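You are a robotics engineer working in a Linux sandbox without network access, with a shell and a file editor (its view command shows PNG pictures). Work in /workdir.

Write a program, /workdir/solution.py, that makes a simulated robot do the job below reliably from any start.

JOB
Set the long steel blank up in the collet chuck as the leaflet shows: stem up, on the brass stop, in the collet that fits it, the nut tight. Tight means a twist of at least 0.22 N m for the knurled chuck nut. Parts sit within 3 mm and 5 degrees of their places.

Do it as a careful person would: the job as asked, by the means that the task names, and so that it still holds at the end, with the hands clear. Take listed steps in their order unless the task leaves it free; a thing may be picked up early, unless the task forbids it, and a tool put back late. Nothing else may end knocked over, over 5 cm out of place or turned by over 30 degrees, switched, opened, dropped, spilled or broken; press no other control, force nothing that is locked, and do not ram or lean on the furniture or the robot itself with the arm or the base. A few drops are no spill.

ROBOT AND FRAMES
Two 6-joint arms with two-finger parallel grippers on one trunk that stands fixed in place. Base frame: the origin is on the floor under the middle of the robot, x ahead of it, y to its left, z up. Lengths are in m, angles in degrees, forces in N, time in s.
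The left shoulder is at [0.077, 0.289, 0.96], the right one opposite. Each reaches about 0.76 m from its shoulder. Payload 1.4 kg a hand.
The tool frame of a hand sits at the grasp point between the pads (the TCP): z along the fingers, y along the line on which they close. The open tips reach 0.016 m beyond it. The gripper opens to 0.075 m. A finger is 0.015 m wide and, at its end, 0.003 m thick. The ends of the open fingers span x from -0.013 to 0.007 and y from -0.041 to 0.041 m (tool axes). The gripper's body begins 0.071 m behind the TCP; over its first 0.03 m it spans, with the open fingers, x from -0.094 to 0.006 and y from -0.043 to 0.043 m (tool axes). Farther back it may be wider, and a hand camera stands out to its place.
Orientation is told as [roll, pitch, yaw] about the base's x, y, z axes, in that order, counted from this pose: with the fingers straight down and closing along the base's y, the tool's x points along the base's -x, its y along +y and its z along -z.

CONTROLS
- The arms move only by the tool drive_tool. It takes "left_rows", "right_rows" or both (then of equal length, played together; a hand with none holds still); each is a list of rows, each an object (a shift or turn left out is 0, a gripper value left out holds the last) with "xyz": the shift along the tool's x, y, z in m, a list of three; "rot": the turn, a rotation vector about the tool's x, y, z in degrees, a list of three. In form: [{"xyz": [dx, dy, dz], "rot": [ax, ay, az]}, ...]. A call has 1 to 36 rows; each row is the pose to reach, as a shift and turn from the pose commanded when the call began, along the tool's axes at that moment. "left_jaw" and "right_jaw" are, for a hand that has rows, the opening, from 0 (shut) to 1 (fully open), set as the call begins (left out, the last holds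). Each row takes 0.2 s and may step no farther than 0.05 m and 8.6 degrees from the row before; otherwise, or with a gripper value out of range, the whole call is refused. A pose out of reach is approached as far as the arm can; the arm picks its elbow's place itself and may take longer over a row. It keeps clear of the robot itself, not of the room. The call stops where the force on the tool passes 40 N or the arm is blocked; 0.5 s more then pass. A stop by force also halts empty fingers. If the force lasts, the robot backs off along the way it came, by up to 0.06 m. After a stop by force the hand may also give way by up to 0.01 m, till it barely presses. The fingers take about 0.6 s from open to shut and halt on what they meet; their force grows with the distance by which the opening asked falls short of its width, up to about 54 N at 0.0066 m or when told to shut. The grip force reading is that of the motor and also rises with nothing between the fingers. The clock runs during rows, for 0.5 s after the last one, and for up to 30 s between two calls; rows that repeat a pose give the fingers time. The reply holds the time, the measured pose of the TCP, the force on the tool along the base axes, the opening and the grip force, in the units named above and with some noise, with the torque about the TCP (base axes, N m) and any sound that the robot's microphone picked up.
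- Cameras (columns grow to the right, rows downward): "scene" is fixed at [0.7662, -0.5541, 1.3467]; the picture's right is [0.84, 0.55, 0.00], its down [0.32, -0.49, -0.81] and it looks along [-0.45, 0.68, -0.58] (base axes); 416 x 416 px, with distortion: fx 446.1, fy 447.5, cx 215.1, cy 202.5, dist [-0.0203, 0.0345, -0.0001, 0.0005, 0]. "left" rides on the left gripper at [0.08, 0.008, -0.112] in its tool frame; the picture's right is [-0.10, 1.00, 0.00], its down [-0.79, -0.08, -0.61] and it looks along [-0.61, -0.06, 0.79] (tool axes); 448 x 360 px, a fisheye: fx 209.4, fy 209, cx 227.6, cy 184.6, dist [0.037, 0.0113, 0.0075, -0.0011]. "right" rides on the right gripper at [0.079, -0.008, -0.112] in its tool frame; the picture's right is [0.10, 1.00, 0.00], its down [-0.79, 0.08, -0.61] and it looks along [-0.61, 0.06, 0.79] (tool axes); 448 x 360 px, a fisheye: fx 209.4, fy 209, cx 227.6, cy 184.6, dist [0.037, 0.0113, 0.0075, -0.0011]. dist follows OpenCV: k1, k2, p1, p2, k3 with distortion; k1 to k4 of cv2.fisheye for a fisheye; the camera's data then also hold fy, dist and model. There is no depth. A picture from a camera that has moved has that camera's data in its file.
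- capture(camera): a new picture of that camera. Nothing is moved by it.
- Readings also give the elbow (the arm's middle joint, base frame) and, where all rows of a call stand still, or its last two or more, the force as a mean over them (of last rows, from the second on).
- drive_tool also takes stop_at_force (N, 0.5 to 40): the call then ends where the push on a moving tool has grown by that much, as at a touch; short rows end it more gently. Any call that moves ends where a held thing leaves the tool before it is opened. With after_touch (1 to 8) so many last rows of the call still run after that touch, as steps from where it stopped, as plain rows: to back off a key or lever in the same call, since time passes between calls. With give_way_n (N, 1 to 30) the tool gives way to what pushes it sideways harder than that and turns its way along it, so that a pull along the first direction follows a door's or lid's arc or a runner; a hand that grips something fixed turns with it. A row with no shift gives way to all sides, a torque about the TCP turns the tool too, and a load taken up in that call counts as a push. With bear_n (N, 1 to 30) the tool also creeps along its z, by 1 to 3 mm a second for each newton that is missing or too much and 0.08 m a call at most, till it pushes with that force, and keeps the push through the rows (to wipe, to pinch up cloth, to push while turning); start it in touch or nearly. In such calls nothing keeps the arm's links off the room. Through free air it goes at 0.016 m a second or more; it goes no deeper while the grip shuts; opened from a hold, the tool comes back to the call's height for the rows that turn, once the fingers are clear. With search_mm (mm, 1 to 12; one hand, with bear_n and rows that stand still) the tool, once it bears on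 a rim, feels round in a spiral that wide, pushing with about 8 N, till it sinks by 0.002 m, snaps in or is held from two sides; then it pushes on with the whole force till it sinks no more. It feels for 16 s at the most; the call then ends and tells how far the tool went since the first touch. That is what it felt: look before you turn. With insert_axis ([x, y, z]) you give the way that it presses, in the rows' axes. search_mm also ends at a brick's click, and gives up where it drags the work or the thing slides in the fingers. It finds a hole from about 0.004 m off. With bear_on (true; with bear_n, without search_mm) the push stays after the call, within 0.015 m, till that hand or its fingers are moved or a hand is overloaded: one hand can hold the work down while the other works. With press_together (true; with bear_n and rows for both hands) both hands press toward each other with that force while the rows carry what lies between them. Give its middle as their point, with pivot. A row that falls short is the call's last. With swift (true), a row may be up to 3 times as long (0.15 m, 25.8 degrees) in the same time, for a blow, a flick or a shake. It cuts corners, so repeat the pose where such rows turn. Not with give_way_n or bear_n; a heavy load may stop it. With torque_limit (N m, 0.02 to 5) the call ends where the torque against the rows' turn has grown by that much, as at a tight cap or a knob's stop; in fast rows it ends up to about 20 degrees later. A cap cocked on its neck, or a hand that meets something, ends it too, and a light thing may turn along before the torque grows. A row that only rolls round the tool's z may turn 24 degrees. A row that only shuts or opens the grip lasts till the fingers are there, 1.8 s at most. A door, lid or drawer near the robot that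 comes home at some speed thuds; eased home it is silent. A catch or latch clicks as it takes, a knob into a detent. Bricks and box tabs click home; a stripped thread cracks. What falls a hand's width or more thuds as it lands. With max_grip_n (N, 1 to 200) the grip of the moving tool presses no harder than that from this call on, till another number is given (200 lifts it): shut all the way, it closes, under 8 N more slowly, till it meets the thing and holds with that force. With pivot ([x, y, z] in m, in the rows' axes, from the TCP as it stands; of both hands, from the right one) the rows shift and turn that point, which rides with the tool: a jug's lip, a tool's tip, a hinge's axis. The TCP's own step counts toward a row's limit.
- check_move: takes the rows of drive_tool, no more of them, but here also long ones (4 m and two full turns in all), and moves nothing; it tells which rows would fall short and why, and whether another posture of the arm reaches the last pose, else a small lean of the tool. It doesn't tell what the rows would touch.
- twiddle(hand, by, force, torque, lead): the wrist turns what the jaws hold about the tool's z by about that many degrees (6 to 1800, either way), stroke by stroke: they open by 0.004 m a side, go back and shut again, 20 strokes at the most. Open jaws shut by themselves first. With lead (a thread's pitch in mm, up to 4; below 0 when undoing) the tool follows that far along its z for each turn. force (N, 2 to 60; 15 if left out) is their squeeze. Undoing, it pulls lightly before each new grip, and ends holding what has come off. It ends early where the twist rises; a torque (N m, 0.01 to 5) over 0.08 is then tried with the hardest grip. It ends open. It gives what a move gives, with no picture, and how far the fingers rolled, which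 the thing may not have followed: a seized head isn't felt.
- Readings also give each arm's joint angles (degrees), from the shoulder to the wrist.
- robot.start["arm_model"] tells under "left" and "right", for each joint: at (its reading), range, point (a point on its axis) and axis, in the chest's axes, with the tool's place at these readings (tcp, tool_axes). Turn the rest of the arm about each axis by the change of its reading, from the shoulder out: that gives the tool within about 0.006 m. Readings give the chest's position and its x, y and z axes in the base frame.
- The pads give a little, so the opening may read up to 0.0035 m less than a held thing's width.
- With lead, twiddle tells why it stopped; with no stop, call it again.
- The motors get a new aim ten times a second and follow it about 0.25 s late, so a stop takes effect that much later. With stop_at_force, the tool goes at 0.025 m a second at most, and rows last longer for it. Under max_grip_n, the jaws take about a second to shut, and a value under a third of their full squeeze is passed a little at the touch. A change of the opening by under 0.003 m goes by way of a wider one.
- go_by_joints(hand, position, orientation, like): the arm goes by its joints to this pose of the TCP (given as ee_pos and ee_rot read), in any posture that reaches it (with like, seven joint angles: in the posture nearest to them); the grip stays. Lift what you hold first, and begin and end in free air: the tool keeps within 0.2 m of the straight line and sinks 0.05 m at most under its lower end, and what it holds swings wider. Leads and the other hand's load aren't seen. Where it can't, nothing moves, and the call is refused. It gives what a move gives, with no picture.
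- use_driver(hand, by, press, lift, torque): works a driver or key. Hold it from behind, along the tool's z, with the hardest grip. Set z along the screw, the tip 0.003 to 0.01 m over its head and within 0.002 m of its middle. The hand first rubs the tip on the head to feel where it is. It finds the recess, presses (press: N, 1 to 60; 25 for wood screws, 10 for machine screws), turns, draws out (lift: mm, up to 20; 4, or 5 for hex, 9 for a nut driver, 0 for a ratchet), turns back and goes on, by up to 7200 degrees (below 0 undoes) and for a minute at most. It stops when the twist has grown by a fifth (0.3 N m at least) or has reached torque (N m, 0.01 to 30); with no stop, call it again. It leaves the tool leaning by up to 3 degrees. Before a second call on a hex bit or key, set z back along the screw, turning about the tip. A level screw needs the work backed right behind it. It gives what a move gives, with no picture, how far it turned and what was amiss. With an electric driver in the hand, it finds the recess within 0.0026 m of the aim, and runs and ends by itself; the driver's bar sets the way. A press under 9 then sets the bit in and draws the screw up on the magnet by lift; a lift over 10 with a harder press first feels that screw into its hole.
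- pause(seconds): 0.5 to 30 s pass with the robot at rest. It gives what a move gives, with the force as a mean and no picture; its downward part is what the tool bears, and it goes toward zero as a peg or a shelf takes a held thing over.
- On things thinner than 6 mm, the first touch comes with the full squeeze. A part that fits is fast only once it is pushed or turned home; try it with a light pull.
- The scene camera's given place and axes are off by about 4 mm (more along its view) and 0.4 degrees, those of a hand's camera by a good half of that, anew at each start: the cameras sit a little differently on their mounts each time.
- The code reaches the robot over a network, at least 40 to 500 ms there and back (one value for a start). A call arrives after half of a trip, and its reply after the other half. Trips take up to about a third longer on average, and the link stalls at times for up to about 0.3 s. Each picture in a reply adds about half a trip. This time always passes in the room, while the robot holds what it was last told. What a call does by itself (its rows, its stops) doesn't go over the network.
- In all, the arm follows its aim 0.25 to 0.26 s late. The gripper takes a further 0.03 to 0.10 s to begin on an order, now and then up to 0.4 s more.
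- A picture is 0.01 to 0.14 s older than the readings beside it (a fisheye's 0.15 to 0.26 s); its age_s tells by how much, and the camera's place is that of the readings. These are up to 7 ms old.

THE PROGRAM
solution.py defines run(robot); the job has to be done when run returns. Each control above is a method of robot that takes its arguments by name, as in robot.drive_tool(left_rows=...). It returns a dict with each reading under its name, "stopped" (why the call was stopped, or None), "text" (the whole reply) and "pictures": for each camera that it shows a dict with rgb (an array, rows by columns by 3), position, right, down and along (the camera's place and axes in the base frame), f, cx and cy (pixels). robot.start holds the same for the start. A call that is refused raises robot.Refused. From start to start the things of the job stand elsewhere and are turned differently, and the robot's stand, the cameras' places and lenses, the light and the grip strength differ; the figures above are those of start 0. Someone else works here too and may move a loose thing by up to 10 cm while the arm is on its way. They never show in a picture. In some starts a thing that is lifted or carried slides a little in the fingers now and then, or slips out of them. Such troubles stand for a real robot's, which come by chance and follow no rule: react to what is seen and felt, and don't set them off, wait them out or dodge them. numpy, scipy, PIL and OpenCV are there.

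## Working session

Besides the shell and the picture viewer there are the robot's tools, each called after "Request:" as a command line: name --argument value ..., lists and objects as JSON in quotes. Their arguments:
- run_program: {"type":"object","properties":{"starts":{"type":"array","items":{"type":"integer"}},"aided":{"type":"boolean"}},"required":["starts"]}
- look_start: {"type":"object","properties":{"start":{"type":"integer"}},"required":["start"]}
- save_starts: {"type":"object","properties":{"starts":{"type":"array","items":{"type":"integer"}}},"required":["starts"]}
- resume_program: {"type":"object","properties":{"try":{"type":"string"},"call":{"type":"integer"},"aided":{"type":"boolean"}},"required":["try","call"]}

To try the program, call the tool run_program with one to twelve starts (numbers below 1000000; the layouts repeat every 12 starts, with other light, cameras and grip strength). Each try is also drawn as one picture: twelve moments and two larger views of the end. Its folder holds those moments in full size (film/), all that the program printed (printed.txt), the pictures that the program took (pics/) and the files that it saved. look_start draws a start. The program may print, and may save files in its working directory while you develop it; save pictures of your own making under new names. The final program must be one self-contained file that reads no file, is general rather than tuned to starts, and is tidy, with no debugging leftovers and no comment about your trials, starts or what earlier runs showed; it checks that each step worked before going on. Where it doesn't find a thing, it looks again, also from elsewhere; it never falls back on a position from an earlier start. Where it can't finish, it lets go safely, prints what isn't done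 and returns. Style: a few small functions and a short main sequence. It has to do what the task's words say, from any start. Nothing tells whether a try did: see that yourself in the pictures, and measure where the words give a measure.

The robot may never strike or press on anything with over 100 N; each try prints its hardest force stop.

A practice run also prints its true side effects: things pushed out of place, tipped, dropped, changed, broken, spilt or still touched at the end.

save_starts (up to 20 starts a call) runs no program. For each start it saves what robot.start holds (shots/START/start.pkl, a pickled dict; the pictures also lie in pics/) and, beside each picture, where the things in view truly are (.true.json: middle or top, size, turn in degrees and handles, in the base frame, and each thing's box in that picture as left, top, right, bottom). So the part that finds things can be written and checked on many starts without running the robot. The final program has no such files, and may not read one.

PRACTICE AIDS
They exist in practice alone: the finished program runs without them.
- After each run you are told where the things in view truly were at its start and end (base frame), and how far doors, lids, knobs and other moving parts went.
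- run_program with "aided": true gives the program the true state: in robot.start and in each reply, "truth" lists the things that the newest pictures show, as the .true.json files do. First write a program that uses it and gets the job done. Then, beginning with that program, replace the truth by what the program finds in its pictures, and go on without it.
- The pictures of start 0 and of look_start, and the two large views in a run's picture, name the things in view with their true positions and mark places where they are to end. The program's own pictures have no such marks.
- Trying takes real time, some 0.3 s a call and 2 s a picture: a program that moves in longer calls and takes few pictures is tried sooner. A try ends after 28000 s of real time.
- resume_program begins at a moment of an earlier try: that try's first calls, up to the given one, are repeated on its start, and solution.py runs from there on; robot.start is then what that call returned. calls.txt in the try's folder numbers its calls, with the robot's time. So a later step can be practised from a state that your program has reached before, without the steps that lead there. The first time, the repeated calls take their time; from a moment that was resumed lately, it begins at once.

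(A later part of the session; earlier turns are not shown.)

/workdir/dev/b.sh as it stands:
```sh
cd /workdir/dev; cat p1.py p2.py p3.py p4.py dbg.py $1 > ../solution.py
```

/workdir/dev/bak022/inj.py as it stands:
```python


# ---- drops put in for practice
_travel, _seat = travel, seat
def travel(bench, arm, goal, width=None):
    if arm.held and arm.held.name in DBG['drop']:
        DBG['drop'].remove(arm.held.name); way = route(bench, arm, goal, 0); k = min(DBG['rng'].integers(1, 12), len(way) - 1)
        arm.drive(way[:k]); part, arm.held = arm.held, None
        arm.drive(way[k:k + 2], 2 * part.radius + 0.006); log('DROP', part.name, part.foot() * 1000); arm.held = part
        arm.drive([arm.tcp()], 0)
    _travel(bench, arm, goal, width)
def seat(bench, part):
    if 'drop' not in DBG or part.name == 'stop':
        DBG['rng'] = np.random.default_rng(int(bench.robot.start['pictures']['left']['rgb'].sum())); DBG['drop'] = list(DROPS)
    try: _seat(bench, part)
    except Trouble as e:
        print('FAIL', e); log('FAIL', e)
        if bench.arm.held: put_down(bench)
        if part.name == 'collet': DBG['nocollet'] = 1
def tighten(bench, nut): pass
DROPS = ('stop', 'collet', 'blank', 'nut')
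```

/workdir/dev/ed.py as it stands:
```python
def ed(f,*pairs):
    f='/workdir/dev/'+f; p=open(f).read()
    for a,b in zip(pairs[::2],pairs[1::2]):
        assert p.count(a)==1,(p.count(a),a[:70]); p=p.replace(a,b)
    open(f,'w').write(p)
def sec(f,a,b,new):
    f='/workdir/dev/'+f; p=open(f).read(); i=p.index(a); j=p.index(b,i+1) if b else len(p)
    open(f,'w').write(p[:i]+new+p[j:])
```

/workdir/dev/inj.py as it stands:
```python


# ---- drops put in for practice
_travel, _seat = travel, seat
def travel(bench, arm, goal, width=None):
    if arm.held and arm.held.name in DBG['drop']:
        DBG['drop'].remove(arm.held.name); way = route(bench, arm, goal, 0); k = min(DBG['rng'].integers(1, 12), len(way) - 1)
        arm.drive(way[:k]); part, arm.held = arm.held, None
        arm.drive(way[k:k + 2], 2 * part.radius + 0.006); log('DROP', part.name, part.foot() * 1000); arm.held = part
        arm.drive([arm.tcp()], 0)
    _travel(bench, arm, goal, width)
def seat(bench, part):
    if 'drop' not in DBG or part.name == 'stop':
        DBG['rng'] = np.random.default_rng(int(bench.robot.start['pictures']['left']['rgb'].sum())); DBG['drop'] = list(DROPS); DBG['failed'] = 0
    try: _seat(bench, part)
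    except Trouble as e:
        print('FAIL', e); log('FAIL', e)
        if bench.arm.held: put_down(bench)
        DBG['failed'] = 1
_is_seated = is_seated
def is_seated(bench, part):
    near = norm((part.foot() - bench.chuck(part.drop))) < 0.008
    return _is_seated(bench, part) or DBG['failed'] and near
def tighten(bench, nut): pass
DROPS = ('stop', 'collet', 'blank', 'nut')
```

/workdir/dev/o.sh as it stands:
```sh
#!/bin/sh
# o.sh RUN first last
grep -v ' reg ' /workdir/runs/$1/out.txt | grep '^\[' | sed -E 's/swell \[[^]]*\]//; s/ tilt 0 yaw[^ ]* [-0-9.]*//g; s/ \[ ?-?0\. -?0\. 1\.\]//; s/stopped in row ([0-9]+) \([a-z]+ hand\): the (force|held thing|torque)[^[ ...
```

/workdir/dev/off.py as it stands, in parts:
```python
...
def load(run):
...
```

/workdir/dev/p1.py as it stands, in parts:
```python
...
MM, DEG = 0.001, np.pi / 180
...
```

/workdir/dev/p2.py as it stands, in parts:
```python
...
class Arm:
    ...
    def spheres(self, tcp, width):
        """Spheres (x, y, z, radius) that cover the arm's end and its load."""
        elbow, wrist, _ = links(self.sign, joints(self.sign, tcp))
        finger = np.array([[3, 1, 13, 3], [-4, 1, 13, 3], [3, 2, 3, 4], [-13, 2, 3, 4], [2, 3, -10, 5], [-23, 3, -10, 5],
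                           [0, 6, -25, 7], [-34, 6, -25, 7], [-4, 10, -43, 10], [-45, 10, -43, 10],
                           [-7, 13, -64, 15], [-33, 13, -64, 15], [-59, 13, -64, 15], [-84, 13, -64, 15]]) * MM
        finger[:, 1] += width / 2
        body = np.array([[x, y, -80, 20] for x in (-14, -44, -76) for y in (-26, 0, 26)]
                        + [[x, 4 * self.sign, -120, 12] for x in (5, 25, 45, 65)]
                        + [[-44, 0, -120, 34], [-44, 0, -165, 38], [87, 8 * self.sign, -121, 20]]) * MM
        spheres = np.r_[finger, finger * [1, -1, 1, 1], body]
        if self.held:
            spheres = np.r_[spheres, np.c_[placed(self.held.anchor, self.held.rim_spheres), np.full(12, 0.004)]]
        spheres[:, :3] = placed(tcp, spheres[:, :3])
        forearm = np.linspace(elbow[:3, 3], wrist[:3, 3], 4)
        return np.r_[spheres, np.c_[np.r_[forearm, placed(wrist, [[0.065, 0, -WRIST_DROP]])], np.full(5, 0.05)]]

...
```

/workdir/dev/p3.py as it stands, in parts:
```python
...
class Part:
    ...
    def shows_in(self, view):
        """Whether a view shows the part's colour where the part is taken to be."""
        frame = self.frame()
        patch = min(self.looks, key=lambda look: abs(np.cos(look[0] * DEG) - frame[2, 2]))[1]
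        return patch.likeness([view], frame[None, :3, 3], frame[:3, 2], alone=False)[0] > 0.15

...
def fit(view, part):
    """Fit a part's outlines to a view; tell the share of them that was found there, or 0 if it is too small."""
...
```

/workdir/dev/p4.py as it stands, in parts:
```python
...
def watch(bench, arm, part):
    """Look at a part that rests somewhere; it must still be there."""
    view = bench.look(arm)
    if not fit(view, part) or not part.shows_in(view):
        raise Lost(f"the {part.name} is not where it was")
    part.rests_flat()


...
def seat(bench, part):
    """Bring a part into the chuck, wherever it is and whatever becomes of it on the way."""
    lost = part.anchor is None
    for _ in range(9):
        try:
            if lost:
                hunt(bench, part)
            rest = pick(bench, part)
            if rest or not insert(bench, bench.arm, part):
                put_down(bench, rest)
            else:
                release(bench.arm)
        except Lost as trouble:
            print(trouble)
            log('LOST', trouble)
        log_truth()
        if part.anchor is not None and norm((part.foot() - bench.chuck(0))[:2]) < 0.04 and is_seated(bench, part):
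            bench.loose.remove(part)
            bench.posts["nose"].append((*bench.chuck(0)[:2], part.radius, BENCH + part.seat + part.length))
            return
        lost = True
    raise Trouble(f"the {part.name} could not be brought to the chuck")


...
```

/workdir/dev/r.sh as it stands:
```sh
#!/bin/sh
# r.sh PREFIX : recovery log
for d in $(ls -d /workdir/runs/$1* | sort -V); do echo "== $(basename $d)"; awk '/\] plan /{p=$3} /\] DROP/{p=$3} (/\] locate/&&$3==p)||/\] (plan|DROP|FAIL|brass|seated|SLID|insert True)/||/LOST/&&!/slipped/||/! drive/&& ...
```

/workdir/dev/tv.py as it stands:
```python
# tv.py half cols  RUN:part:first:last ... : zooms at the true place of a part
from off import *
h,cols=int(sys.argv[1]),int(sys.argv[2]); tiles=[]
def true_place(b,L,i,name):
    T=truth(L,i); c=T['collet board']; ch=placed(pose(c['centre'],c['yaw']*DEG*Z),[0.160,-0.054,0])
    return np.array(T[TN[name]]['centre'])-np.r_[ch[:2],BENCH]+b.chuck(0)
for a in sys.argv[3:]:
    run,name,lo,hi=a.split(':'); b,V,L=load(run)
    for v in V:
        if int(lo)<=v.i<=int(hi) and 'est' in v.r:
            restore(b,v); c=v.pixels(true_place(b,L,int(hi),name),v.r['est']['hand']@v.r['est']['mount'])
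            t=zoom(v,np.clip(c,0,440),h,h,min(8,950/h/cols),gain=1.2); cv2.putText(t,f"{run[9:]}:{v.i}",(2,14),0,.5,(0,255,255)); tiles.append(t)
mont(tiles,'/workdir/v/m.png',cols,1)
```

Request:
run_program --starts '[15,16,17,18,20,22]' --aided true

```text
start 15: the program ran to its end; ended at 701 s after 357 calls; force stops 0; side effects: none; picture: runs/025_start15/film.png
truly, at the start (base frame, m): depth stop middle [0.69, -0.039, 0.735], turned 109.0 degrees; red-ringed collet middle [0.408, 0.145, 0.738], turned -157.0 degrees; long steel blank middle [0.593, -0.019, 0.772], turned -45.0 degrees; knurled chuck nut middle [0.503, 0.086, 0.733], turned 49.0 degrees; yellow-ringed collet middle [0.277, 0.117, 0.748], turned -45.0 degrees; blue-ringed collet middle [0.364, 0.204, 0.748], turned -45.0 degrees; collet board middle [0.32, 0.16, 0.729], turned -45.0 degrees; collet chuck leaflet middle [0.608, 0.178, 0.867], turned -47.0 degrees; chuck parts board middle [0.547, -0.066, 0.732], turned -45.0 degrees; round nozzle middle [0.574, -0.185, 0.746], turned -45.0 degrees; coolant valve fitting middle [0.634, -0.125, 0.759], turned -45.0 degrees; two-way branch middle [0.625, -0.236, 0.752], turned -45.0 degrees; hose board middle [0.631, -0.179, 0.73], turned -45.0 degrees; short hose piece middle [0.689, -0.173, 0.751], turned -45.0 degrees
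truly, at the end (base frame, m): depth stop middle [0.666, -0.056, 0.728], turned 128.0 degrees; red-ringed collet middle [0.395, 0.009, 0.783], turned 135.0 degrees; long steel blank middle [0.395, 0.009, 0.782], turned -38.0 degrees; knurled chuck nut middle [0.395, 0.009, 0.801], turned -18.0 degrees; blue-ringed collet middle [0.364, 0.204, 0.748], turned -45.0 degrees; collet board middle [0.32, 0.16, 0.729], turned -45.0 degrees; yellow-ringed collet middle [0.277, 0.117, 0.748], turned -45.0 degrees
the stop slipped out of the fingers
FAIL the stop is out of reach
the collet slipped out of the fingers
the collet slipped out of the fingers
the blank slipped out of the fingers
the nut slipped out of the fingers

start 16: the program ran to its end; ended at 158 s after 81 calls; force stops 0; side effects: cc stop is still touched; picture: runs/025_start16/film.png
truly, at the start (base frame, m): depth stop middle [0.571, 0.103, 0.735], turned 8.0 degrees; red-ringed collet middle [0.568, 0.183, 0.738], turned 120.0 degrees; long steel blank middle [0.624, -0.027, 0.772], turned -106.0 degrees; knurled chuck nut middle [0.433, 0.183, 0.738], turned 116.0 degrees; yellow-ringed collet middle [0.478, 0.287, 0.748], turned -90.0 degrees; round nozzle middle [0.475, -0.137, 0.746], turned -90.0 degrees; collet board middle [0.54, 0.287, 0.729], turned -90.0 degrees; two-way branch middle [0.475, -0.209, 0.752], turned -90.0 degrees; blue-ringed collet middle [0.602, 0.287, 0.748], turned -90.0 degrees; hose board middle [0.52, -0.173, 0.73], turned -90.0 degrees; coolant valve fitting middle [0.56, -0.137, 0.759], turned -90.0 degrees; chuck parts board middle [0.561, -0.009, 0.732], turned -106.0 degrees; short hose piece middle [0.565, -0.209, 0.751], turned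 -90.0 degrees; collet chuck leaflet middle [0.764, 0.122, 0.867], turned -87.0 degrees
truly, at the end (base frame, m): depth stop middle [0.614, 0.093, 0.748], turned 78.0 degrees; red-ringed collet middle [0.568, 0.183, 0.738], turned 120.0 degrees; long steel blank middle [0.624, -0.027, 0.772], turned -106.0 degrees; knurled chuck nut middle [0.433, 0.183, 0.738], turned 116.0 degrees; chuck parts board middle [0.561, -0.009, 0.732], turned -106.0 degrees; collet chuck leaflet middle [0.764, 0.122, 0.867], turned -87.0 degrees; blue-ringed collet middle [0.602, 0.287, 0.748], turned -90.0 degrees; collet board middle [0.54, 0.287, 0.729], turned -90.0 degrees; yellow-ringed collet middle [0.478, 0.287, 0.748], turned -90.0 degrees; coolant valve fitting middle [0.56, -0.137, 0.759], turned -90.0 degrees; round nozzle middle [0.475, -0.137, 0.746], turned -90.0 degrees; hose board middle [0.52, -0.173, 0.73], turned -90.0 degrees; short hose piece middle [0.565, -0.209, 0.751], turned -90.0 degrees; two-way branch middle [0.475, -0.209, 0.752], turned -90.0 degrees
the stop slipped out of the fingers
CRASH ValueError('The truth value of an array with more than one element is ambiguous. Use a.any() or a.all()')

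start 17: the program ran to its end; ended at 1097 s after 542 calls; force stops 0; side effects: none; picture: runs/025_start17/film.png
truly, at the start (base frame, m): depth stop middle [0.447, -0.056, 0.735], turned -14.0 degrees; red-ringed collet middle [0.407, 0.113, 0.738], turned -1.0 degrees; long steel blank middle [0.575, -0.02, 0.772], turned -40.0 degrees; knurled chuck nut middle [0.469, 0.085, 0.733], turned 123.0 degrees; yellow-ringed collet middle [0.276, 0.117, 0.748], turned -45.0 degrees; blue-ringed collet middle [0.364, 0.204, 0.748], turned -45.0 degrees; collet board middle [0.32, 0.161, 0.729], turned -45.0 degrees; collet chuck leaflet middle [0.623, 0.191, 0.867], turned -45.0 degrees; chuck parts board middle [0.532, -0.07, 0.732], turned -40.0 degrees
truly, at the end (base frame, m): red-ringed collet middle [0.395, 0.009, 0.788], turned -168.0 degrees; long steel blank middle [0.646, 0.007, 0.726], turned -89.0 degrees; knurled chuck nut middle [0.395, 0.009, 0.801], turned 128.0 degrees; blue-ringed collet middle [0.364, 0.204, 0.748], turned -45.0 degrees; collet board middle [0.32, 0.161, 0.729], turned -45.0 degrees; yellow-ringed collet middle [0.276, 0.117, 0.748], turned -45.0 degrees
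the stop slipped out of the fingers
the collet slipped out of the fingers
the blank slipped out of the fingers
the blank is not where it was
the blank is not where it was
the blank is not where it was
the blank is not where it was
the blank is not where it was
the blank is not where it was
the blank is not where it was
the blank is not where it was
FAIL the blank could not be brought to the chuck
the nut slipped out of the fingers
the nut slipped out of the fingers
the nut slipped out of the fingers

start 18: the program ran to its end; ended at 416 s after 220 calls; force stops 0; side effects: cc blank is still touched; picture: runs/025_start18/film.png
truly, at the start (base frame, m): depth stop middle [0.423, 0.444, 0.735], turned 109.0 degrees; red-ringed collet middle [0.427, 0.238, 0.738], turned -17.0 degrees; long steel blank middle [0.573, 0.371, 0.772], turned -38.0 degrees; knurled chuck nut middle [0.266, 0.356, 0.733], turned -51.0 degrees; yellow-ringed collet middle [0.241, 0.435, 0.748], turned -45.0 degrees; collet board middle [0.285, 0.479, 0.729], turned -45.0 degrees; blue-ringed collet middle [0.329, 0.522, 0.748], turned -45.0 degrees; round nozzle middle [0.539, 0.133, 0.746], turned -45.0 degrees; two-way branch middle [0.59, 0.082, 0.752], turned -45.0 degrees; chuck parts board middle [0.533, 0.318, 0.732], turned -38.0 degrees; hose board middle [0.596, 0.139, 0.73], turned -45.0 degrees; collet chuck leaflet middle [0.565, 0.533, 0.867], turned -45.0 degrees; coolant valve fitting middle [0.599, 0.193, 0.759], turned -45.0 degrees
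truly, at the end (base frame, m): red-ringed collet middle [0.36, 0.327, 0.788], turned 40.0 degrees; long steel blank middle [0.575, 0.338, 0.757], turned -96.0 degrees; knurled chuck nut middle [0.266, 0.356, 0.733], turned -51.0 degrees; chuck parts board middle [0.533, 0.318, 0.732], turned -38.0 degrees; coolant valve fitting middle [0.599, 0.193, 0.759], turned -45.0 degrees; collet chuck leaflet middle [0.565, 0.533, 0.867], turned -45.0 degrees; hose board middle [0.596, 0.139, 0.73], turned -45.0 degrees; short hose piece middle [0.653, 0.146, 0.751], turned -45.0 degrees; round nozzle middle [0.539, 0.133, 0.746], turned -45.0 degrees; two-way branch middle [0.59, 0.082, 0.752], turned -45.0 degrees; collet board middle [0.285, 0.479, 0.729], turned -45.0 degrees; coolant line leaflet middle [0.937, 0.161, 0.867], turned -45.0 degrees
the stop slipped out of the fingers
the collet slipped out of the fingers
the blank slipped out of the fingers
CRASH ValueError('The truth value of an array with more than one element is ambiguous. Use a.any() or a.all()')

start 20: the program ran to its end; ended at 418 s after 237 calls; force stops 0; side effects: cc collet is still touched; picture: runs/025_start20/film.png
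truly, at the start (base frame, m): depth stop middle [0.338, 0.073, 0.735], turned 33.0 degrees; red-ringed collet middle [0.634, 0.027, 0.738], turned -115.0 degrees; long steel blank middle [0.563, -0.018, 0.772], turned -48.0 degrees; knurled chuck nut middle [0.506, 0.132, 0.733], turned 42.0 degrees; blue-ringed collet middle [0.364, 0.204, 0.748], turned -45.0 degrees; yellow-ringed collet middle [0.276, 0.117, 0.748], turned -45.0 degrees; collet board middle [0.32, 0.161, 0.729], turned -45.0 degrees; collet chuck leaflet middle [0.601, 0.215, 0.867], turned -45.0 degrees; chuck parts board middle [0.514, -0.062, 0.732], turned -48.0 degrees; round nozzle middle [0.574, -0.185, 0.746], turned -45.0 degrees
truly, at the end (base frame, m): depth stop middle [0.396, 0.009, 0.755], turned -13.0 degrees; red-ringed collet middle [0.487, 0.062, 0.754], turned -107.0 degrees; long steel blank middle [0.563, -0.018, 0.772], turned -48.0 degrees; knurled chuck nut middle [0.506, 0.132, 0.733], turned 42.0 degrees; chuck parts board middle [0.514, -0.062, 0.732], turned -48.0 degrees; collet chuck leaflet middle [0.601, 0.215, 0.867], turned -45.0 degrees; blue-ringed collet middle [0.364, 0.204, 0.748], turned -45.0 degrees; collet board middle [0.32, 0.161, 0.729], turned -45.0 degrees; yellow-ringed collet middle [0.276, 0.117, 0.748], turned -45.0 degrees; coolant valve fitting middle [0.634, -0.125, 0.759], turned -45.0 degrees; round nozzle middle [0.574, -0.185, 0.746], turned -45.0 degrees; hose board middle [0.631, -0.179, 0.73], turned -45.0 degrees; short hose piece middle [0.689, -0.173, 0.751], turned -45.0 degrees; two-way branch middle [0.625, -0.236, 0.752], turned -45.0 degrees
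the stop slipped out of the fingers
the collet is not where it was
the collet slipped out of the fingers
the collet is not where it was
CRASH ValueError('The truth value of an array with more than one element is ambiguous. Use a.any() or a.all()')

start 22: the program ran to its end; ended at 448 s after 242 calls; force stops 0; side effects: cc blank is still touched; picture: runs/025_start22/film.png
truly, at the start (base frame, m): depth stop middle [0.43, 0.167, 0.735], turned -132.0 degrees; red-ringed collet middle [0.479, 0.205, 0.738], turned -130.0 degrees; long steel blank middle [0.563, 0.055, 0.772], turned -25.0 degrees; knurled chuck nut middle [0.679, -0.024, 0.733], turned -113.0 degrees; blue-ringed collet middle [0.364, 0.204, 0.748], turned -45.0 degrees; collet board middle [0.32, 0.16, 0.729], turned -45.0 degrees; round nozzle middle [0.574, -0.185, 0.746], turned -45.0 degrees; two-way branch middle [0.625, -0.236, 0.752], turned -45.0 degrees; yellow-ringed collet middle [0.277, 0.117, 0.748], turned -45.0 degrees
truly, at the end (base frame, m): red-ringed collet middle [0.395, 0.009, 0.788], turned 84.0 degrees; long steel blank middle [0.456, 0.1, 0.748], turned -133.0 degrees; knurled chuck nut middle [0.679, -0.024, 0.733], turned -113.0 degrees; blue-ringed collet middle [0.364, 0.204, 0.748], turned -45.0 degrees; chuck parts board middle [0.535, -0.004, 0.732], turned -25.0 degrees; collet board middle [0.32, 0.16, 0.729], turned -45.0 degrees; yellow-ringed collet middle [0.277, 0.117, 0.748], turned -45.0 degrees; collet chuck leaflet middle [0.601, 0.215, 0.867], turned -45.0 degrees; coolant valve fitting middle [0.634, -0.125, 0.759], turned -45.0 degrees; round nozzle middle [0.574, -0.185, 0.746], turned -45.0 degrees; hose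 board middle [0.631, -0.179, 0.73], turned -45.0 degrees; short hose piece middle [0.689, -0.173, 0.751], turned -45.0 degrees; two-way branch middle [0.625, -0.236, 0.752], turned -45.0 degrees
the stop slipped out of the fingers
the collet slipped out of the fingers
the blank slipped out of the fingers
CRASH ValueError('The truth value of an array with more than one element is ambiguous. Use a.any() or a.all()')
```

```bash
cd /workdir/dev && sh r.sh 025 | grep -vE 'thud|brass|DROP' | cut -c1-115
```

```text
== 025_start15
[44] plan stop right 50 [4.38 1.04] roll 0 spare 18 
[111] locate stop 0.79 [665.2 -51.8 724.6] [-0.78 -0.63 0.01] stop:[666. -56. 728.] tilt 90
[111] FAIL the stop is out of reach
[111] plan collet left 0 [0.03 0. ] roll 1 spare 18 
[145] locate collet 0.8 [409.6 140.2 730.6] [-0.22 0.97 0.14] collet:[409. 139. 731.] tilt 81
[145] plan collet left -55 [4.82 0.59] roll 0 spare 18 
[172] locate collet 0.72 [398.1 138.6 731.5] [-0.05 0.99 0.13] collet:[399. 138. 731.] tilt 81
[172] plan collet left -55 [5.49 1.26] roll 0 spare 18 
[198] held collet err [-0.4 -0.8 1.1] tilt 0.7 2
[209] seated? collet -3.9
[209] plan blank right 30 [2.1 0.1] roll 0 spare 18 
[245] locate blank 0.76 [563.1 -21.8 772.1] [0.01 0. 1. ] blank:[564. -25. 772.] tilt 0
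[245] plan blank right 25 [1.67 0. ] roll 0 spare 18 
[264] held blank err [-1.1 -1.8 2.2] tilt 0.3 0
[268] ! drive_tool stopped in row 7 (right hand): the force on the tool changed by as much as was asked; the comman
[268] insert True [ 1.49 1.63 83.04] [-1.3 -0.8 0.5]
[289] seated? blank inf
[289] plan nut left 0 [0.09 0.09] roll 0 spare 18 
[320] locate nut 0.65 [436.4 69.6 733.1] [-0.01 0. 1. ] nut:[436. 69. 733.] tilt 0
[320] plan nut left 0 [0.2 0.2] roll 0 spare 18 
[338] held nut err [ 0.5 -0.9 -1.2] tilt 0.6 0
[354] seated? nut 0.6
== 025_start16
[33] plan stop left 20 [1.33 0. ] roll 0 spare 18 
[67] locate stop 0.94 [623.9 93.6 728. ] [-0.98 0.19 0.01] stop:[615. 94. 728.] tilt 90
[67] plan stop left -65 [16.96 7.64] roll -20 spare 9 ('VIA', ([[-0.86, 0.5 , -0.09], [ 0.65, 0.11, 0.73]]))
== 025_start17
[32] plan stop right 0 [0.23 0.01] roll 0 spare 18 
[90] locate stop 0.91 [450.2 -78.8 728.4] [-0.35 0.94 0.01] stop:[453. -73. 728.] tilt 90
[90] plan stop left -50 [4.8 0.91] roll 0 spare 18 
[112] held stop err [-0. 1.1 1.7] tilt 0.8 179
[128] plan collet left 0 [0.09 0.05] roll -1 spare 18 
[159] locate collet 0.67 [399.6 112.9 729.7] [ 0.63 -0.76 0.15] collet:[397. 118. 731.] tilt 81
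[159] plan collet right -40 [4.96 1.79] roll 0 spare 18 
[182] held collet err [1.3 0.8 0.3] tilt 1.2 1
[193] seated? collet 1.4
[193] plan blank right 25 [1.67 0. ] roll 0 spare 18 
[224] locate blank 0.77 [647.9 -0.8 724.9] [ 1. 0.01 -0.04] blank:[646. 7. 726.] tilt 90
[224] plan blank left 140 [18.8 1.8] roll 0 spare 18 ('VIA', ([[ 0.86, -0.5 , -0.09], [ 0.41, 0.2 , 0.73]]))
[239] LOST the blank is not where it was
[250] locate blank 0.24 [652.7 -0.4 724.7] [ 1. -0.01 -0.05] blank:[646. 7. 726.] tilt 90
[266] locate blank 0.78 [646.1 -2.8 726.2] [ 1. 0.01 -0.03] blank:[646. 7. 726.] tilt 90
[266] plan blank right 135 [17.23 0.41] roll 0 spare 18 ('VIA', ([[0. , 1. , 0. ], [0.45, 0.13, 0.73]]))
[276] LOST the blank is not where it was
[287] locate blank 0.61 [643. 0.9 727.4] [ 1. -0.01 0.01] blank:[646. 7. 726.] tilt 90
[287] plan blank left 135 [17.25 0.49] roll 0 spare 18 ('VIA', ([[ 0.87, -0.5 , 0. ], [ 0.41, 0.2 , 0.73]]))
[302] LOST the blank is not where it was
[313] locate blank 0.58 [631.2 -0.6 723.4] [-1. -0.01 0.08] blank:[646. 7. 726.] tilt 90
[313] plan blank right -45 [3.74 0.23] roll 0 spare 18 
[334] LOST the blank is not where it was
[345] locate blank 0.59 [644.7 -0.3 724.4] [ 1. -0.01 0.02] blank:[646. 7. 726.] tilt 90
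[345] plan blank left 135 [17.79 1.04] roll 0 spare 18 ('VIA', ([[ 0.87, -0.5 , 0. ], [ 0.41, 0.2 , 0.73]]))
[357] LOST the blank is not where it was
[369] locate blank 0.76 [646. 2. 723.1] [ 1. 0. -0.01] blank:[646. 7. 726.] tilt 90
[369] plan blank left 135 [17.54 0.78] roll 0 spare 18 ('VIA', ([[ 0.87, -0.5 , 0. ], [ 0.41, 0.2 , 0.73]]))
[381] LOST the blank is not where it was
[392] locate blank 0.57 [626.6 2.6 724.5] [-1. 0.02 0.04] blank:[646. 7. 726.] tilt 90
[392] plan blank left -45 [3.96 0.4 ] roll 0 spare 18 
[395] LOST the blank is not where it was
[406] locate blank 0.81 [649.1 1.4 722.8] [ 1. -0.02 -0.06] blank:[646. 7. 726.] tilt 90
[406] plan blank left 140 [18.76 1.75] roll 0 spare 18 ('VIA', ([[ 0.86, -0.5 , -0.09], [ 0.41, 0.2 , 0.73]]))
[412] LOST the blank is not where it was
[412] FAIL the blank could not be brought to the chuck
[412] plan nut left 0 [0.02 0. ] roll 0 spare 18 
[445] locate nut 0.88 [471.2 77.6 732.4] nut:[470. 84. 733.] tilt 0
[445] plan nut left 0 [0.03 0. ] roll 0 spare 18 
[474] locate nut 0.94 [471.8 75.4 733.7] nut:[471. 81. 733.] tilt 0
[474] plan nut left 0 [0.04 0. ] roll 0 spare 18 
[503] locate nut 0.89 [452.2 160.8 733.3] nut:[450. 167. 733.] tilt 0
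[503] plan nut left 0 [0.05 0.01] roll 0 spare 18 
[521] held nut err [ 0.9 0.6 -1. ] tilt 0.6 0
[539] seated? nut 0.0
== 025_start18
[30] plan stop left 0 [0. 0.] roll 0 spare 18 
[66] locate stop 0.94 [406.2 441.1 735.6] stop:[421. 445. 735.] tilt 0
[66] plan stop left 0 [0. 0.] roll 0 spare 18 
[84] held stop err [ 0. 2. -0.2] tilt 0.5 0
[94] plan collet left 0 [0. 0.] roll 0 spare 18 
[117] seated? collet inf
[128] locate collet 0.82 [377.9 289.6 747.8] [0.01 0.01 1. ] collet:[393. 293. 748.] tilt 0
[128] plan collet left 0 [0.24 0.24] roll -1 spare 18 
[146] held collet err [-0.2 1.3 0.7] tilt 0.1 0
[155] seated? collet 0.6
[155] plan blank left 0 [0.49 0.49] roll 0 spare 18 
[190] locate blank 0.2 [513.7 366.7 897.3] [0.01 0.01 1. ] blank:[577. 339. 736.] tilt 90
[205] locate blank 0.7 [563.6 334.4 736.5] [ 0.99 -0.1 -0.01] blank:[577. 339. 736.] tilt 90
[205] plan blank left 105 [10.3 0. ] roll 0 spare 18 ('VIA', ([[-0. , -1. , 0. ], [ 0.45, 0.42, 0.73]]))
== 025_start20
[32] plan stop right 0 [0.21 0.02] roll 0 spare 18 
[102] locate stop 0.84 [333.4 41.1 740.1] stop:[332. 51. 735.] tilt 0
[102] plan stop right 0 [0.15 0.15] roll 0 spare 18 
[119] held stop err [-2. -1.4 7.3] tilt 0.2 2
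[129] plan collet left 40 [2.69 0.02] roll -1 spare 18 
[149] LOST the collet is not where it was
[160] locate collet 0.79 [633.4 15.7 736.6] [ 0.01 -0.01 1. ] collet:[634. 27. 738.] tilt 0
[160] plan collet left 40 [2.69 0.02] roll 0 spare 18 
[195] locate collet 0.68 [489.1 52.2 729.7] [ 0.95 -0.26 0.16] collet:[489. 61. 731.] tilt 81
[195] plan collet left 105 [9.11 0.03] roll 0 spare 18 ('VIA', ([[ 0.5 , -0.86, 0.14], [ 0.38, 0.15, 0.73]]))
[205] LOST the collet is not where it was
[217] locate collet 0.61 [488.8 52.1 730.4] [ 0.95 -0.29 0.12] collet:[489. 61. 731.] tilt 81
[217] plan collet left 105 [9.1 0.02] roll 0 spare 18 ('VIA', ([[ 0.5 , -0.86, 0.14], [ 0.38, 0.15, 0.73]]))
== 025_start22
[31] plan stop left 0 [0.21 0. ] roll 0 spare 18 
[64] locate stop 0.93 [455.5 62.6 727.1] [0.19 0.98 0.01] stop:[453. 65. 728.] tilt 90
[64] plan stop left -55 [8.56 4.37] roll 10 spare 18 
[84] held stop err [-0. -0.1 2.3] tilt 0.5 179
[94] plan collet left -20 [2.78 1.04] roll 0 spare 18 
[129] locate collet 0.75 [474.2 117.5 730.3] [ 0.19 -0.97 0.14] collet:[473. 121. 731.] tilt 81
[129] plan collet right -40 [3.53 0.36] roll 0 spare 18 
[175] held collet err [ 1.8 -1.2 0.2] tilt 1.0 4
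[188] seated? collet 1.4
[188] plan blank left 20 [1.34 0. ] roll -1 spare 18 
[227] locate blank 0.77 [457.9 96. 725.7] [-0.71 0.71 -0.01] blank:[458. 98. 726.] tilt 90
[227] plan blank left -75 [9.32 0.11] roll 0 spare 18 ('VIA', ([[-0.5 , 0.87, 0. ], [ 0.49, 0.08, 0.73]]))
```

```bash
cd /workdir/dev && sed -i 's/if rest or not insert/if rest is not None or not insert/' p4.py && sh b.sh && sh o.sh 025_start17 225 239 | cut -c1-130; sh o.sh 025_start17 267 276 | cut -c1-130; sh o.sh 025_start20 130 149| cut -c1-130; sh o.sh 025_start20 196 205| cut -c1-130; python3 tv.py 70 7 025_start17:blank:228:239 025_start17:blank:268:276 025_start20:collet:140:149 025_start20:collet:197:205 024_start15:collet:180:192 025_start15:stop:105:111
```

```text
[233] fit blank 0.83 mid [649.5 1.6 726.7] d [0. 1.7 2.1 0.4 6.5]  blank:[646. 7. 726.] tilt 90 yaw -89.0
[233] conform blank 9.4 [0. 1.7 2.1 0.4 6.5]
[236] fit blank 0.7 mid [651.9 -0.2 725.3] d [ 1.1 -0.1 4.5 0.4 3.5]  blank:[646. 7. 726.] tilt 90 yaw -89.0
[236] conform blank 3.4 [ 1.1 -0.1 4.5 0.4 3.5]
[236] miss [-1.13 0.13 0.81]
[239] fit blank 0.6 mid [652.7 -0.4 724.7] d [ 1.6 -0.3 5.4 0.3 2.7]  blank:[646. 7. 726.] tilt 90 yaw -89.0
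[239] LOST the blank is not where it was
[239] truth stop:[395. 9. 755.] tilt 180 yaw -12.0 collet:[395. 9. 788.] blank:[646. 7. 726.] tilt 90 yaw -89.0 nut:[469. 85. 733.
[270] fit blank 0.88 mid [646.3 0.7 725.7] d [ 1. 5.2 -0.8 -0.2 6.6]  blank:[646. 7. 726.] tilt 90 yaw -89.0
[270] conform blank 9.7 [ 1. 5.2 -0.8 -0.2 6.6]
[273] fit blank 0.73 mid [650.5 1.9 721.9] d [4.4 6.4 3.4 0.3 2.7]  blank:[646. 7. 726.] tilt 90 yaw -89.0
[273] conform blank 2.9 [4.4 6.4 3.4 0.3 2.7]
[273] miss [-1.46 2.22 0.17]
[276] fit blank 0.66 mid [650.5 3.6 722.8] d [3.5 8.1 3.4 0.3 2.2]  blank:[646. 7. 726.] tilt 90 yaw -89.0
[276] LOST the blank is not where it was
[276] truth stop:[395. 9. 755.] tilt 180 yaw -12.0 collet:[395. 9. 788.] blank:[646. 7. 726.] tilt 90 yaw -89.0 nut:[469. 85. 733.
[137] fit collet 0.93 mid [633.5 15.7 736.5] d [-1.5 -2.3 -4. 0.5 0.6]  collet:[634. 27. 738.]
[137] conform collet 0.7 [-1.5 -2.3 -4. 0.5 0.6]
[140] fit collet 0.9 mid [633.6 14.5 736.2] d [-1.5 -3.5 -4.3 0.4 0.2]  collet:[634. 27. 738.]
[140] conform collet 0.6 [-1.5 -3.5 -4.3 0.4 0.2]
[140] miss [-0.17 -0.64 -0.93]
[143] fit collet 0.84 mid [632.9 14. 736.3] d [-2.2 -4. -4.2 0.4 0. ]  collet:[634. 27. 738.]
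[143] conform collet 0.6 [-2.2 -4. -4.2 0.4 0. ]
[146] fit collet 0.83 mid [632.6 13.9 736.8] d [-2.5 -4.2 -3.7 0.4 0. ]  collet:[634. 27. 738.]
[146] conform collet 0.5 [-2.5 -4.2 -3.7 0.4 0. ]
[146] miss [-2.57 0.62 -1.02]
[149] fit collet 0.82 mid [632.7 14. 737.7] d [-2.4 -4.1 -2.8 0.4 0. ]  collet:[634. 27. 738.]
[149] LOST the collet is not where it was
[149] truth stop:[396. 9. 755.] collet:[634. 27. 738.] blank:[563. -18. 772.] nut:[506. 132. 733.]
[199] fit collet 0.81 mid [488.2 50.5 731.1] d [ 0.2 0.6 -1. 2.2 0.9]  collet:[489. 61. 731.] tilt 81 yaw -107.0
[199] conform collet 0.1 [ 0.2 0.6 -1. 2.2 0.9]
[202] fit collet 0.83 mid [488.1 50.7 731.2] d [ 0.1 0.7 -1.1 2. 0.3]  collet:[489. 61. 731.] tilt 81 yaw -107.0
[202] conform collet 0.0 [ 0.1 0.7 -1.1 2. 0.3]
[202] miss [-1.19 0.06 -3.78]
[205] fit collet 0.78 mid [487.9 50.9 731.5] d [-0.3 0.9 -1.3 2. 0.2]  collet:[489. 61. 731.] tilt 81 yaw -107.0
[205] LOST the collet is not where it was
[205] truth stop:[396. 9. 755.] collet:[489. 61. 731.] tilt 81 yaw -107.0 blank:[563. -18. 772.] nut:[506. 132. 733.]
```

View /workdir/v/m.png

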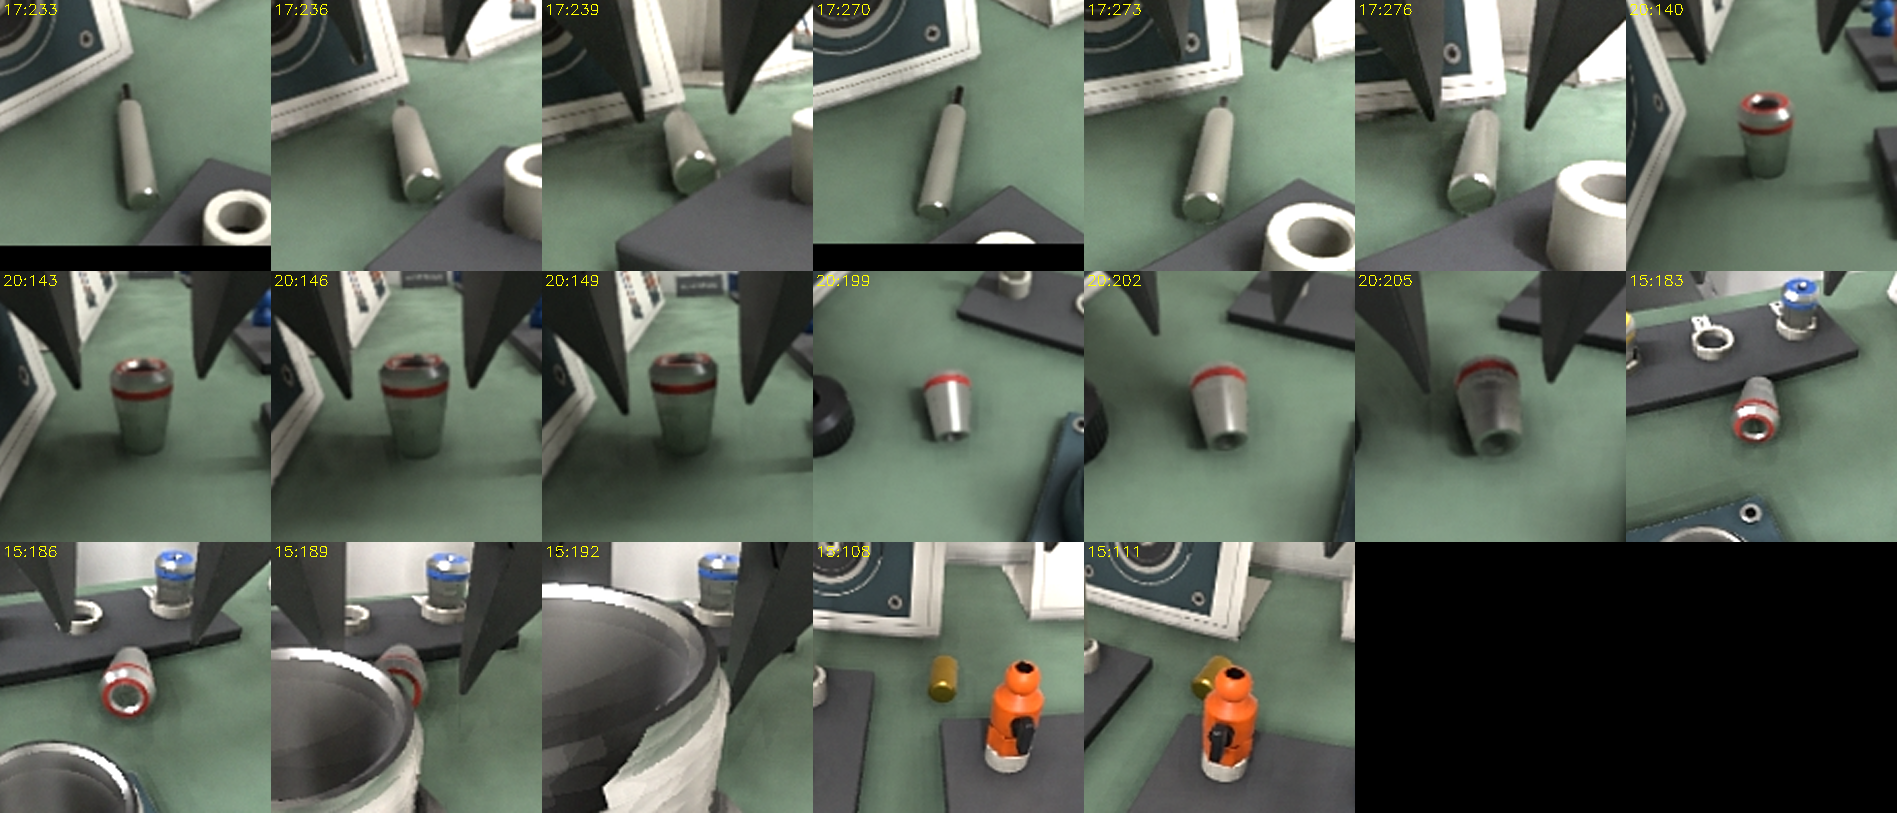

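```bash
cd /workdir/dev && cat > e7.py <<'E'
from ed import *
ed('p4.py', '''    if not fit(view, part) or not part.shows_in(view):''', '''    if fit(view, part) < (0.4 if part.shows_in(view) else 0.55):''')
ed('p2.py', '''"""Spheres (x, y, z, radius) that cover the arm's end and its load."""''', '''"""Spheres (x, y, z, radius) that cover the arm's end, its load and its camera's line of sight."""''',
'''[87, 8 * self.sign, -121, 20]]) * MM''', '''[87, 8 * self.sign, -121, 20]]
                        + [[x, x / 10 * self.sign, -1.4 * x, 3] for x in (26, 42, 58)]) * MM''')
E
python3 e7.py; sh b.sh inj.py
```

```text
(no output)
```

Request:
run_program --starts '[16,17,18,20,22,24]' --aided true

```text
start 16: the program ran to its end; ended at 777 s after 377 calls; force stops 0; side effects: none; picture: runs/026_start16/film.png
truly, at the start (base frame, m): depth stop middle [0.571, 0.103, 0.735], turned 8.0 degrees; red-ringed collet middle [0.568, 0.183, 0.738], turned 120.0 degrees; long steel blank middle [0.624, -0.027, 0.772], turned -106.0 degrees; knurled chuck nut middle [0.433, 0.183, 0.738], turned 116.0 degrees; yellow-ringed collet middle [0.478, 0.287, 0.748], turned -90.0 degrees; round nozzle middle [0.475, -0.137, 0.746], turned -90.0 degrees; collet board middle [0.54, 0.287, 0.729], turned -90.0 degrees; two-way branch middle [0.475, -0.209, 0.752], turned -90.0 degrees; blue-ringed collet middle [0.602, 0.287, 0.748], turned -90.0 degrees; hose board middle [0.52, -0.173, 0.73], turned -90.0 degrees; coolant valve fitting middle [0.56, -0.137, 0.759], turned -90.0 degrees; chuck parts board middle [0.561, -0.009, 0.732], turned -106.0 degrees; short hose piece middle [0.565, -0.209, 0.751], turned -90.0 degrees; collet chuck leaflet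 middle [0.764, 0.122, 0.867], turned -87.0 degrees
truly, at the end (base frame, m): red-ringed collet middle [0.486, 0.127, 0.788], turned 110.0 degrees; long steel blank middle [0.611, 0.139, 0.726], turned -67.0 degrees; knurled chuck nut middle [0.486, 0.127, 0.801], turned -139.0 degrees; yellow-ringed collet middle [0.478, 0.287, 0.748], turned -90.0 degrees; two-way branch middle [0.475, -0.209, 0.752], turned -90.0 degrees
the stop slipped out of the fingers
the collet slipped out of the fingers
the blank slipped out of the fingers
FAIL the blank is out of reach
the nut slipped out of the fingers

start 17: the program ran to its end; ended at 601 s after 358 calls; force stops 0; side effects: none; picture: runs/026_start17/film.png
truly, at the start (base frame, m): depth stop middle [0.447, -0.056, 0.735], turned -14.0 degrees; red-ringed collet middle [0.407, 0.113, 0.738], turned -1.0 degrees; long steel blank middle [0.575, -0.02, 0.772], turned -40.0 degrees; knurled chuck nut middle [0.469, 0.085, 0.733], turned 123.0 degrees; yellow-ringed collet middle [0.276, 0.117, 0.748], turned -45.0 degrees; blue-ringed collet middle [0.364, 0.204, 0.748], turned -45.0 degrees; collet board middle [0.32, 0.161, 0.729], turned -45.0 degrees; collet chuck leaflet middle [0.623, 0.191, 0.867], turned -45.0 degrees; chuck parts board middle [0.532, -0.07, 0.732], turned -40.0 degrees
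truly, at the end (base frame, m): red-ringed collet middle [0.395, 0.01, 0.788], turned -39.0 degrees; long steel blank middle [0.395, 0.009, 0.812], turned -33.0 degrees; knurled chuck nut middle [0.395, 0.009, 0.801], turned 106.0 degrees; blue-ringed collet middle [0.364, 0.204, 0.748], turned -45.0 degrees; collet board middle [0.32, 0.161, 0.729], turned -45.0 degrees; yellow-ringed collet middle [0.276, 0.117, 0.748], turned -45.0 degrees
the stop slipped out of the fingers
the collet slipped out of the fingers
the blank is not where it was
the blank slipped out of the fingers
the nut slipped out of the fingers

start 18: the program ran to its end; ended at 572 s after 334 calls; force stops 0; side effects: none; picture: runs/026_start18/film.png
truly, at the start (base frame, m): depth stop middle [0.423, 0.444, 0.735], turned 109.0 degrees; red-ringed collet middle [0.427, 0.238, 0.738], turned -17.0 degrees; long steel blank middle [0.573, 0.371, 0.772], turned -38.0 degrees; knurled chuck nut middle [0.266, 0.356, 0.733], turned -51.0 degrees; yellow-ringed collet middle [0.241, 0.435, 0.748], turned -45.0 degrees; collet board middle [0.285, 0.479, 0.729], turned -45.0 degrees; blue-ringed collet middle [0.329, 0.522, 0.748], turned -45.0 degrees; round nozzle middle [0.539, 0.133, 0.746], turned -45.0 degrees; two-way branch middle [0.59, 0.082, 0.752], turned -45.0 degrees; chuck parts board middle [0.533, 0.318, 0.732], turned -38.0 degrees; hose board middle [0.596, 0.139, 0.73], turned -45.0 degrees; collet chuck leaflet middle [0.565, 0.533, 0.867], turned -45.0 degrees; coolant valve fitting middle [0.599, 0.193, 0.759], turned -45.0 degrees
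truly, at the end (base frame, m): long steel blank middle [0.36, 0.328, 0.812], turned -36.0 degrees; knurled chuck nut middle [0.36, 0.327, 0.801], turned -160.0 degrees; yellow-ringed collet middle [0.241, 0.435, 0.748], turned -45.0 degrees; collet board middle [0.285, 0.479, 0.729], turned -45.0 degrees; blue-ringed collet middle [0.329, 0.522, 0.748], turned -45.0 degrees; collet chuck leaflet middle [0.565, 0.533, 0.867], turned -45.0 degrees; chuck parts board middle [0.533, 0.318, 0.732], turned -38.0 degrees
the stop slipped out of the fingers
the collet is not where it was
the collet slipped out of the fingers
the blank slipped out of the fingers
the nut slipped out of the fingers

start 20: the program ran to its end; ended at 648 s after 363 calls; force stops 0; side effects: cc stop was dropped, not set down; cc nut was dropped, not set down; cc collet was dropped, not set down; picture: runs/026_start20/film.png
truly, at the start (base frame, m): depth stop middle [0.338, 0.073, 0.735], turned 33.0 degrees; red-ringed collet middle [0.634, 0.027, 0.738], turned -115.0 degrees; long steel blank middle [0.563, -0.018, 0.772], turned -48.0 degrees; knurled chuck nut middle [0.506, 0.132, 0.733], turned 42.0 degrees; blue-ringed collet middle [0.364, 0.204, 0.748], turned -45.0 degrees; yellow-ringed collet middle [0.276, 0.117, 0.748], turned -45.0 degrees; collet board middle [0.32, 0.161, 0.729], turned -45.0 degrees; collet chuck leaflet middle [0.601, 0.215, 0.867], turned -45.0 degrees; chuck parts board middle [0.514, -0.062, 0.732], turned -48.0 degrees; round nozzle middle [0.574, -0.185, 0.746], turned -45.0 degrees
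truly, at the end (base frame, m): long steel blank middle [0.396, 0.009, 0.812], turned -38.0 degrees; knurled chuck nut middle [0.395, 0.009, 0.801], turned 17.0 degrees; blue-ringed collet middle [0.364, 0.204, 0.748], turned -45.0 degrees; collet board middle [0.32, 0.161, 0.729], turned -45.0 degrees; yellow-ringed collet middle [0.276, 0.117, 0.748], turned -45.0 degrees
the stop is not where it was
the stop slipped out of the fingers
the collet slipped out of the fingers
the blank slipped out of the fingers
the nut slipped out of the fingers

start 22: the program ran to its end; ended at 590 s after 326 calls; force stops 0; side effects: cc stop was dropped, not set down; cc blank was dropped, not set down; picture: runs/026_start22/film.png
truly, at the start (base frame, m): depth stop middle [0.43, 0.167, 0.735], turned -132.0 degrees; red-ringed collet middle [0.479, 0.205, 0.738], turned -130.0 degrees; long steel blank middle [0.563, 0.055, 0.772], turned -25.0 degrees; knurled chuck nut middle [0.679, -0.024, 0.733], turned -113.0 degrees; blue-ringed collet middle [0.364, 0.204, 0.748], turned -45.0 degrees; collet board middle [0.32, 0.16, 0.729], turned -45.0 degrees; round nozzle middle [0.574, -0.185, 0.746], turned -45.0 degrees; two-way branch middle [0.625, -0.236, 0.752], turned -45.0 degrees; yellow-ringed collet middle [0.277, 0.117, 0.748], turned -45.0 degrees
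truly, at the end (base frame, m): red-ringed collet middle [0.395, 0.01, 0.788], turned 53.0 degrees; long steel blank middle [0.396, 0.01, 0.812], turned 114.0 degrees; knurled chuck nut middle [0.395, 0.009, 0.801], turned -107.0 degrees; blue-ringed collet middle [0.364, 0.204, 0.748], turned -45.0 degrees; collet board middle [0.32, 0.16, 0.729], turned -45.0 degrees; yellow-ringed collet middle [0.277, 0.117, 0.748], turned -45.0 degrees
the stop slipped out of the fingers
the collet slipped out of the fingers
the blank slipped out of the fingers
the nut slipped out of the fingers

start 24: the program ran to its end; ended at 743 s after 395 calls; force stops 0; side effects: none; picture: runs/026_start24/film.png
truly, at the start (base frame, m): depth stop middle [0.583, -0.093, 0.735], turned 144.0 degrees; red-ringed collet middle [0.455, 0.123, 0.738], turned -141.0 degrees; long steel blank middle [0.579, -0.004, 0.772], turned -38.0 degrees; knurled chuck nut middle [0.489, 0.046, 0.733], turned 11.0 degrees; yellow-ringed collet middle [0.277, 0.117, 0.748], turned -45.0 degrees; blue-ringed collet middle [0.364, 0.204, 0.748], turned -45.0 degrees; collet board middle [0.32, 0.16, 0.729], turned -45.0 degrees; collet chuck leaflet middle [0.606, 0.169, 0.867], turned -42.0 degrees; chuck parts board middle [0.538, -0.055, 0.732], turned -38.0 degrees; round nozzle middle [0.574, -0.185, 0.746], turned -45.0 degrees; coolant valve fitting middle [0.634, -0.125, 0.759], turned -45.0 degrees; two-way branch middle [0.625, -0.236, 0.752], turned -45.0 degrees; hose board middle [0.631, -0.179, 0.73], turned -45.0 degrees; short hose piece middle [0.689, -0.173, 0.751], turned -45.0 degrees
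truly, at the end (base frame, m): long steel blank middle [0.396, 0.009, 0.812], turned -27.0 degrees; knurled chuck nut middle [0.395, 0.009, 0.801], turned -28.0 degrees; blue-ringed collet middle [0.364, 0.204, 0.748], turned -45.0 degrees; yellow-ringed collet middle [0.277, 0.117, 0.748], turned -45.0 degrees; collet board middle [0.32, 0.16, 0.729], turned -45.0 degrees
the stop slipped out of the fingers
the stop slipped out of the fingers
the collet slipped out of the fingers
the blank slipped out of the fingers
the blank slipped out of the fingers
the nut slipped out of the fingers
```

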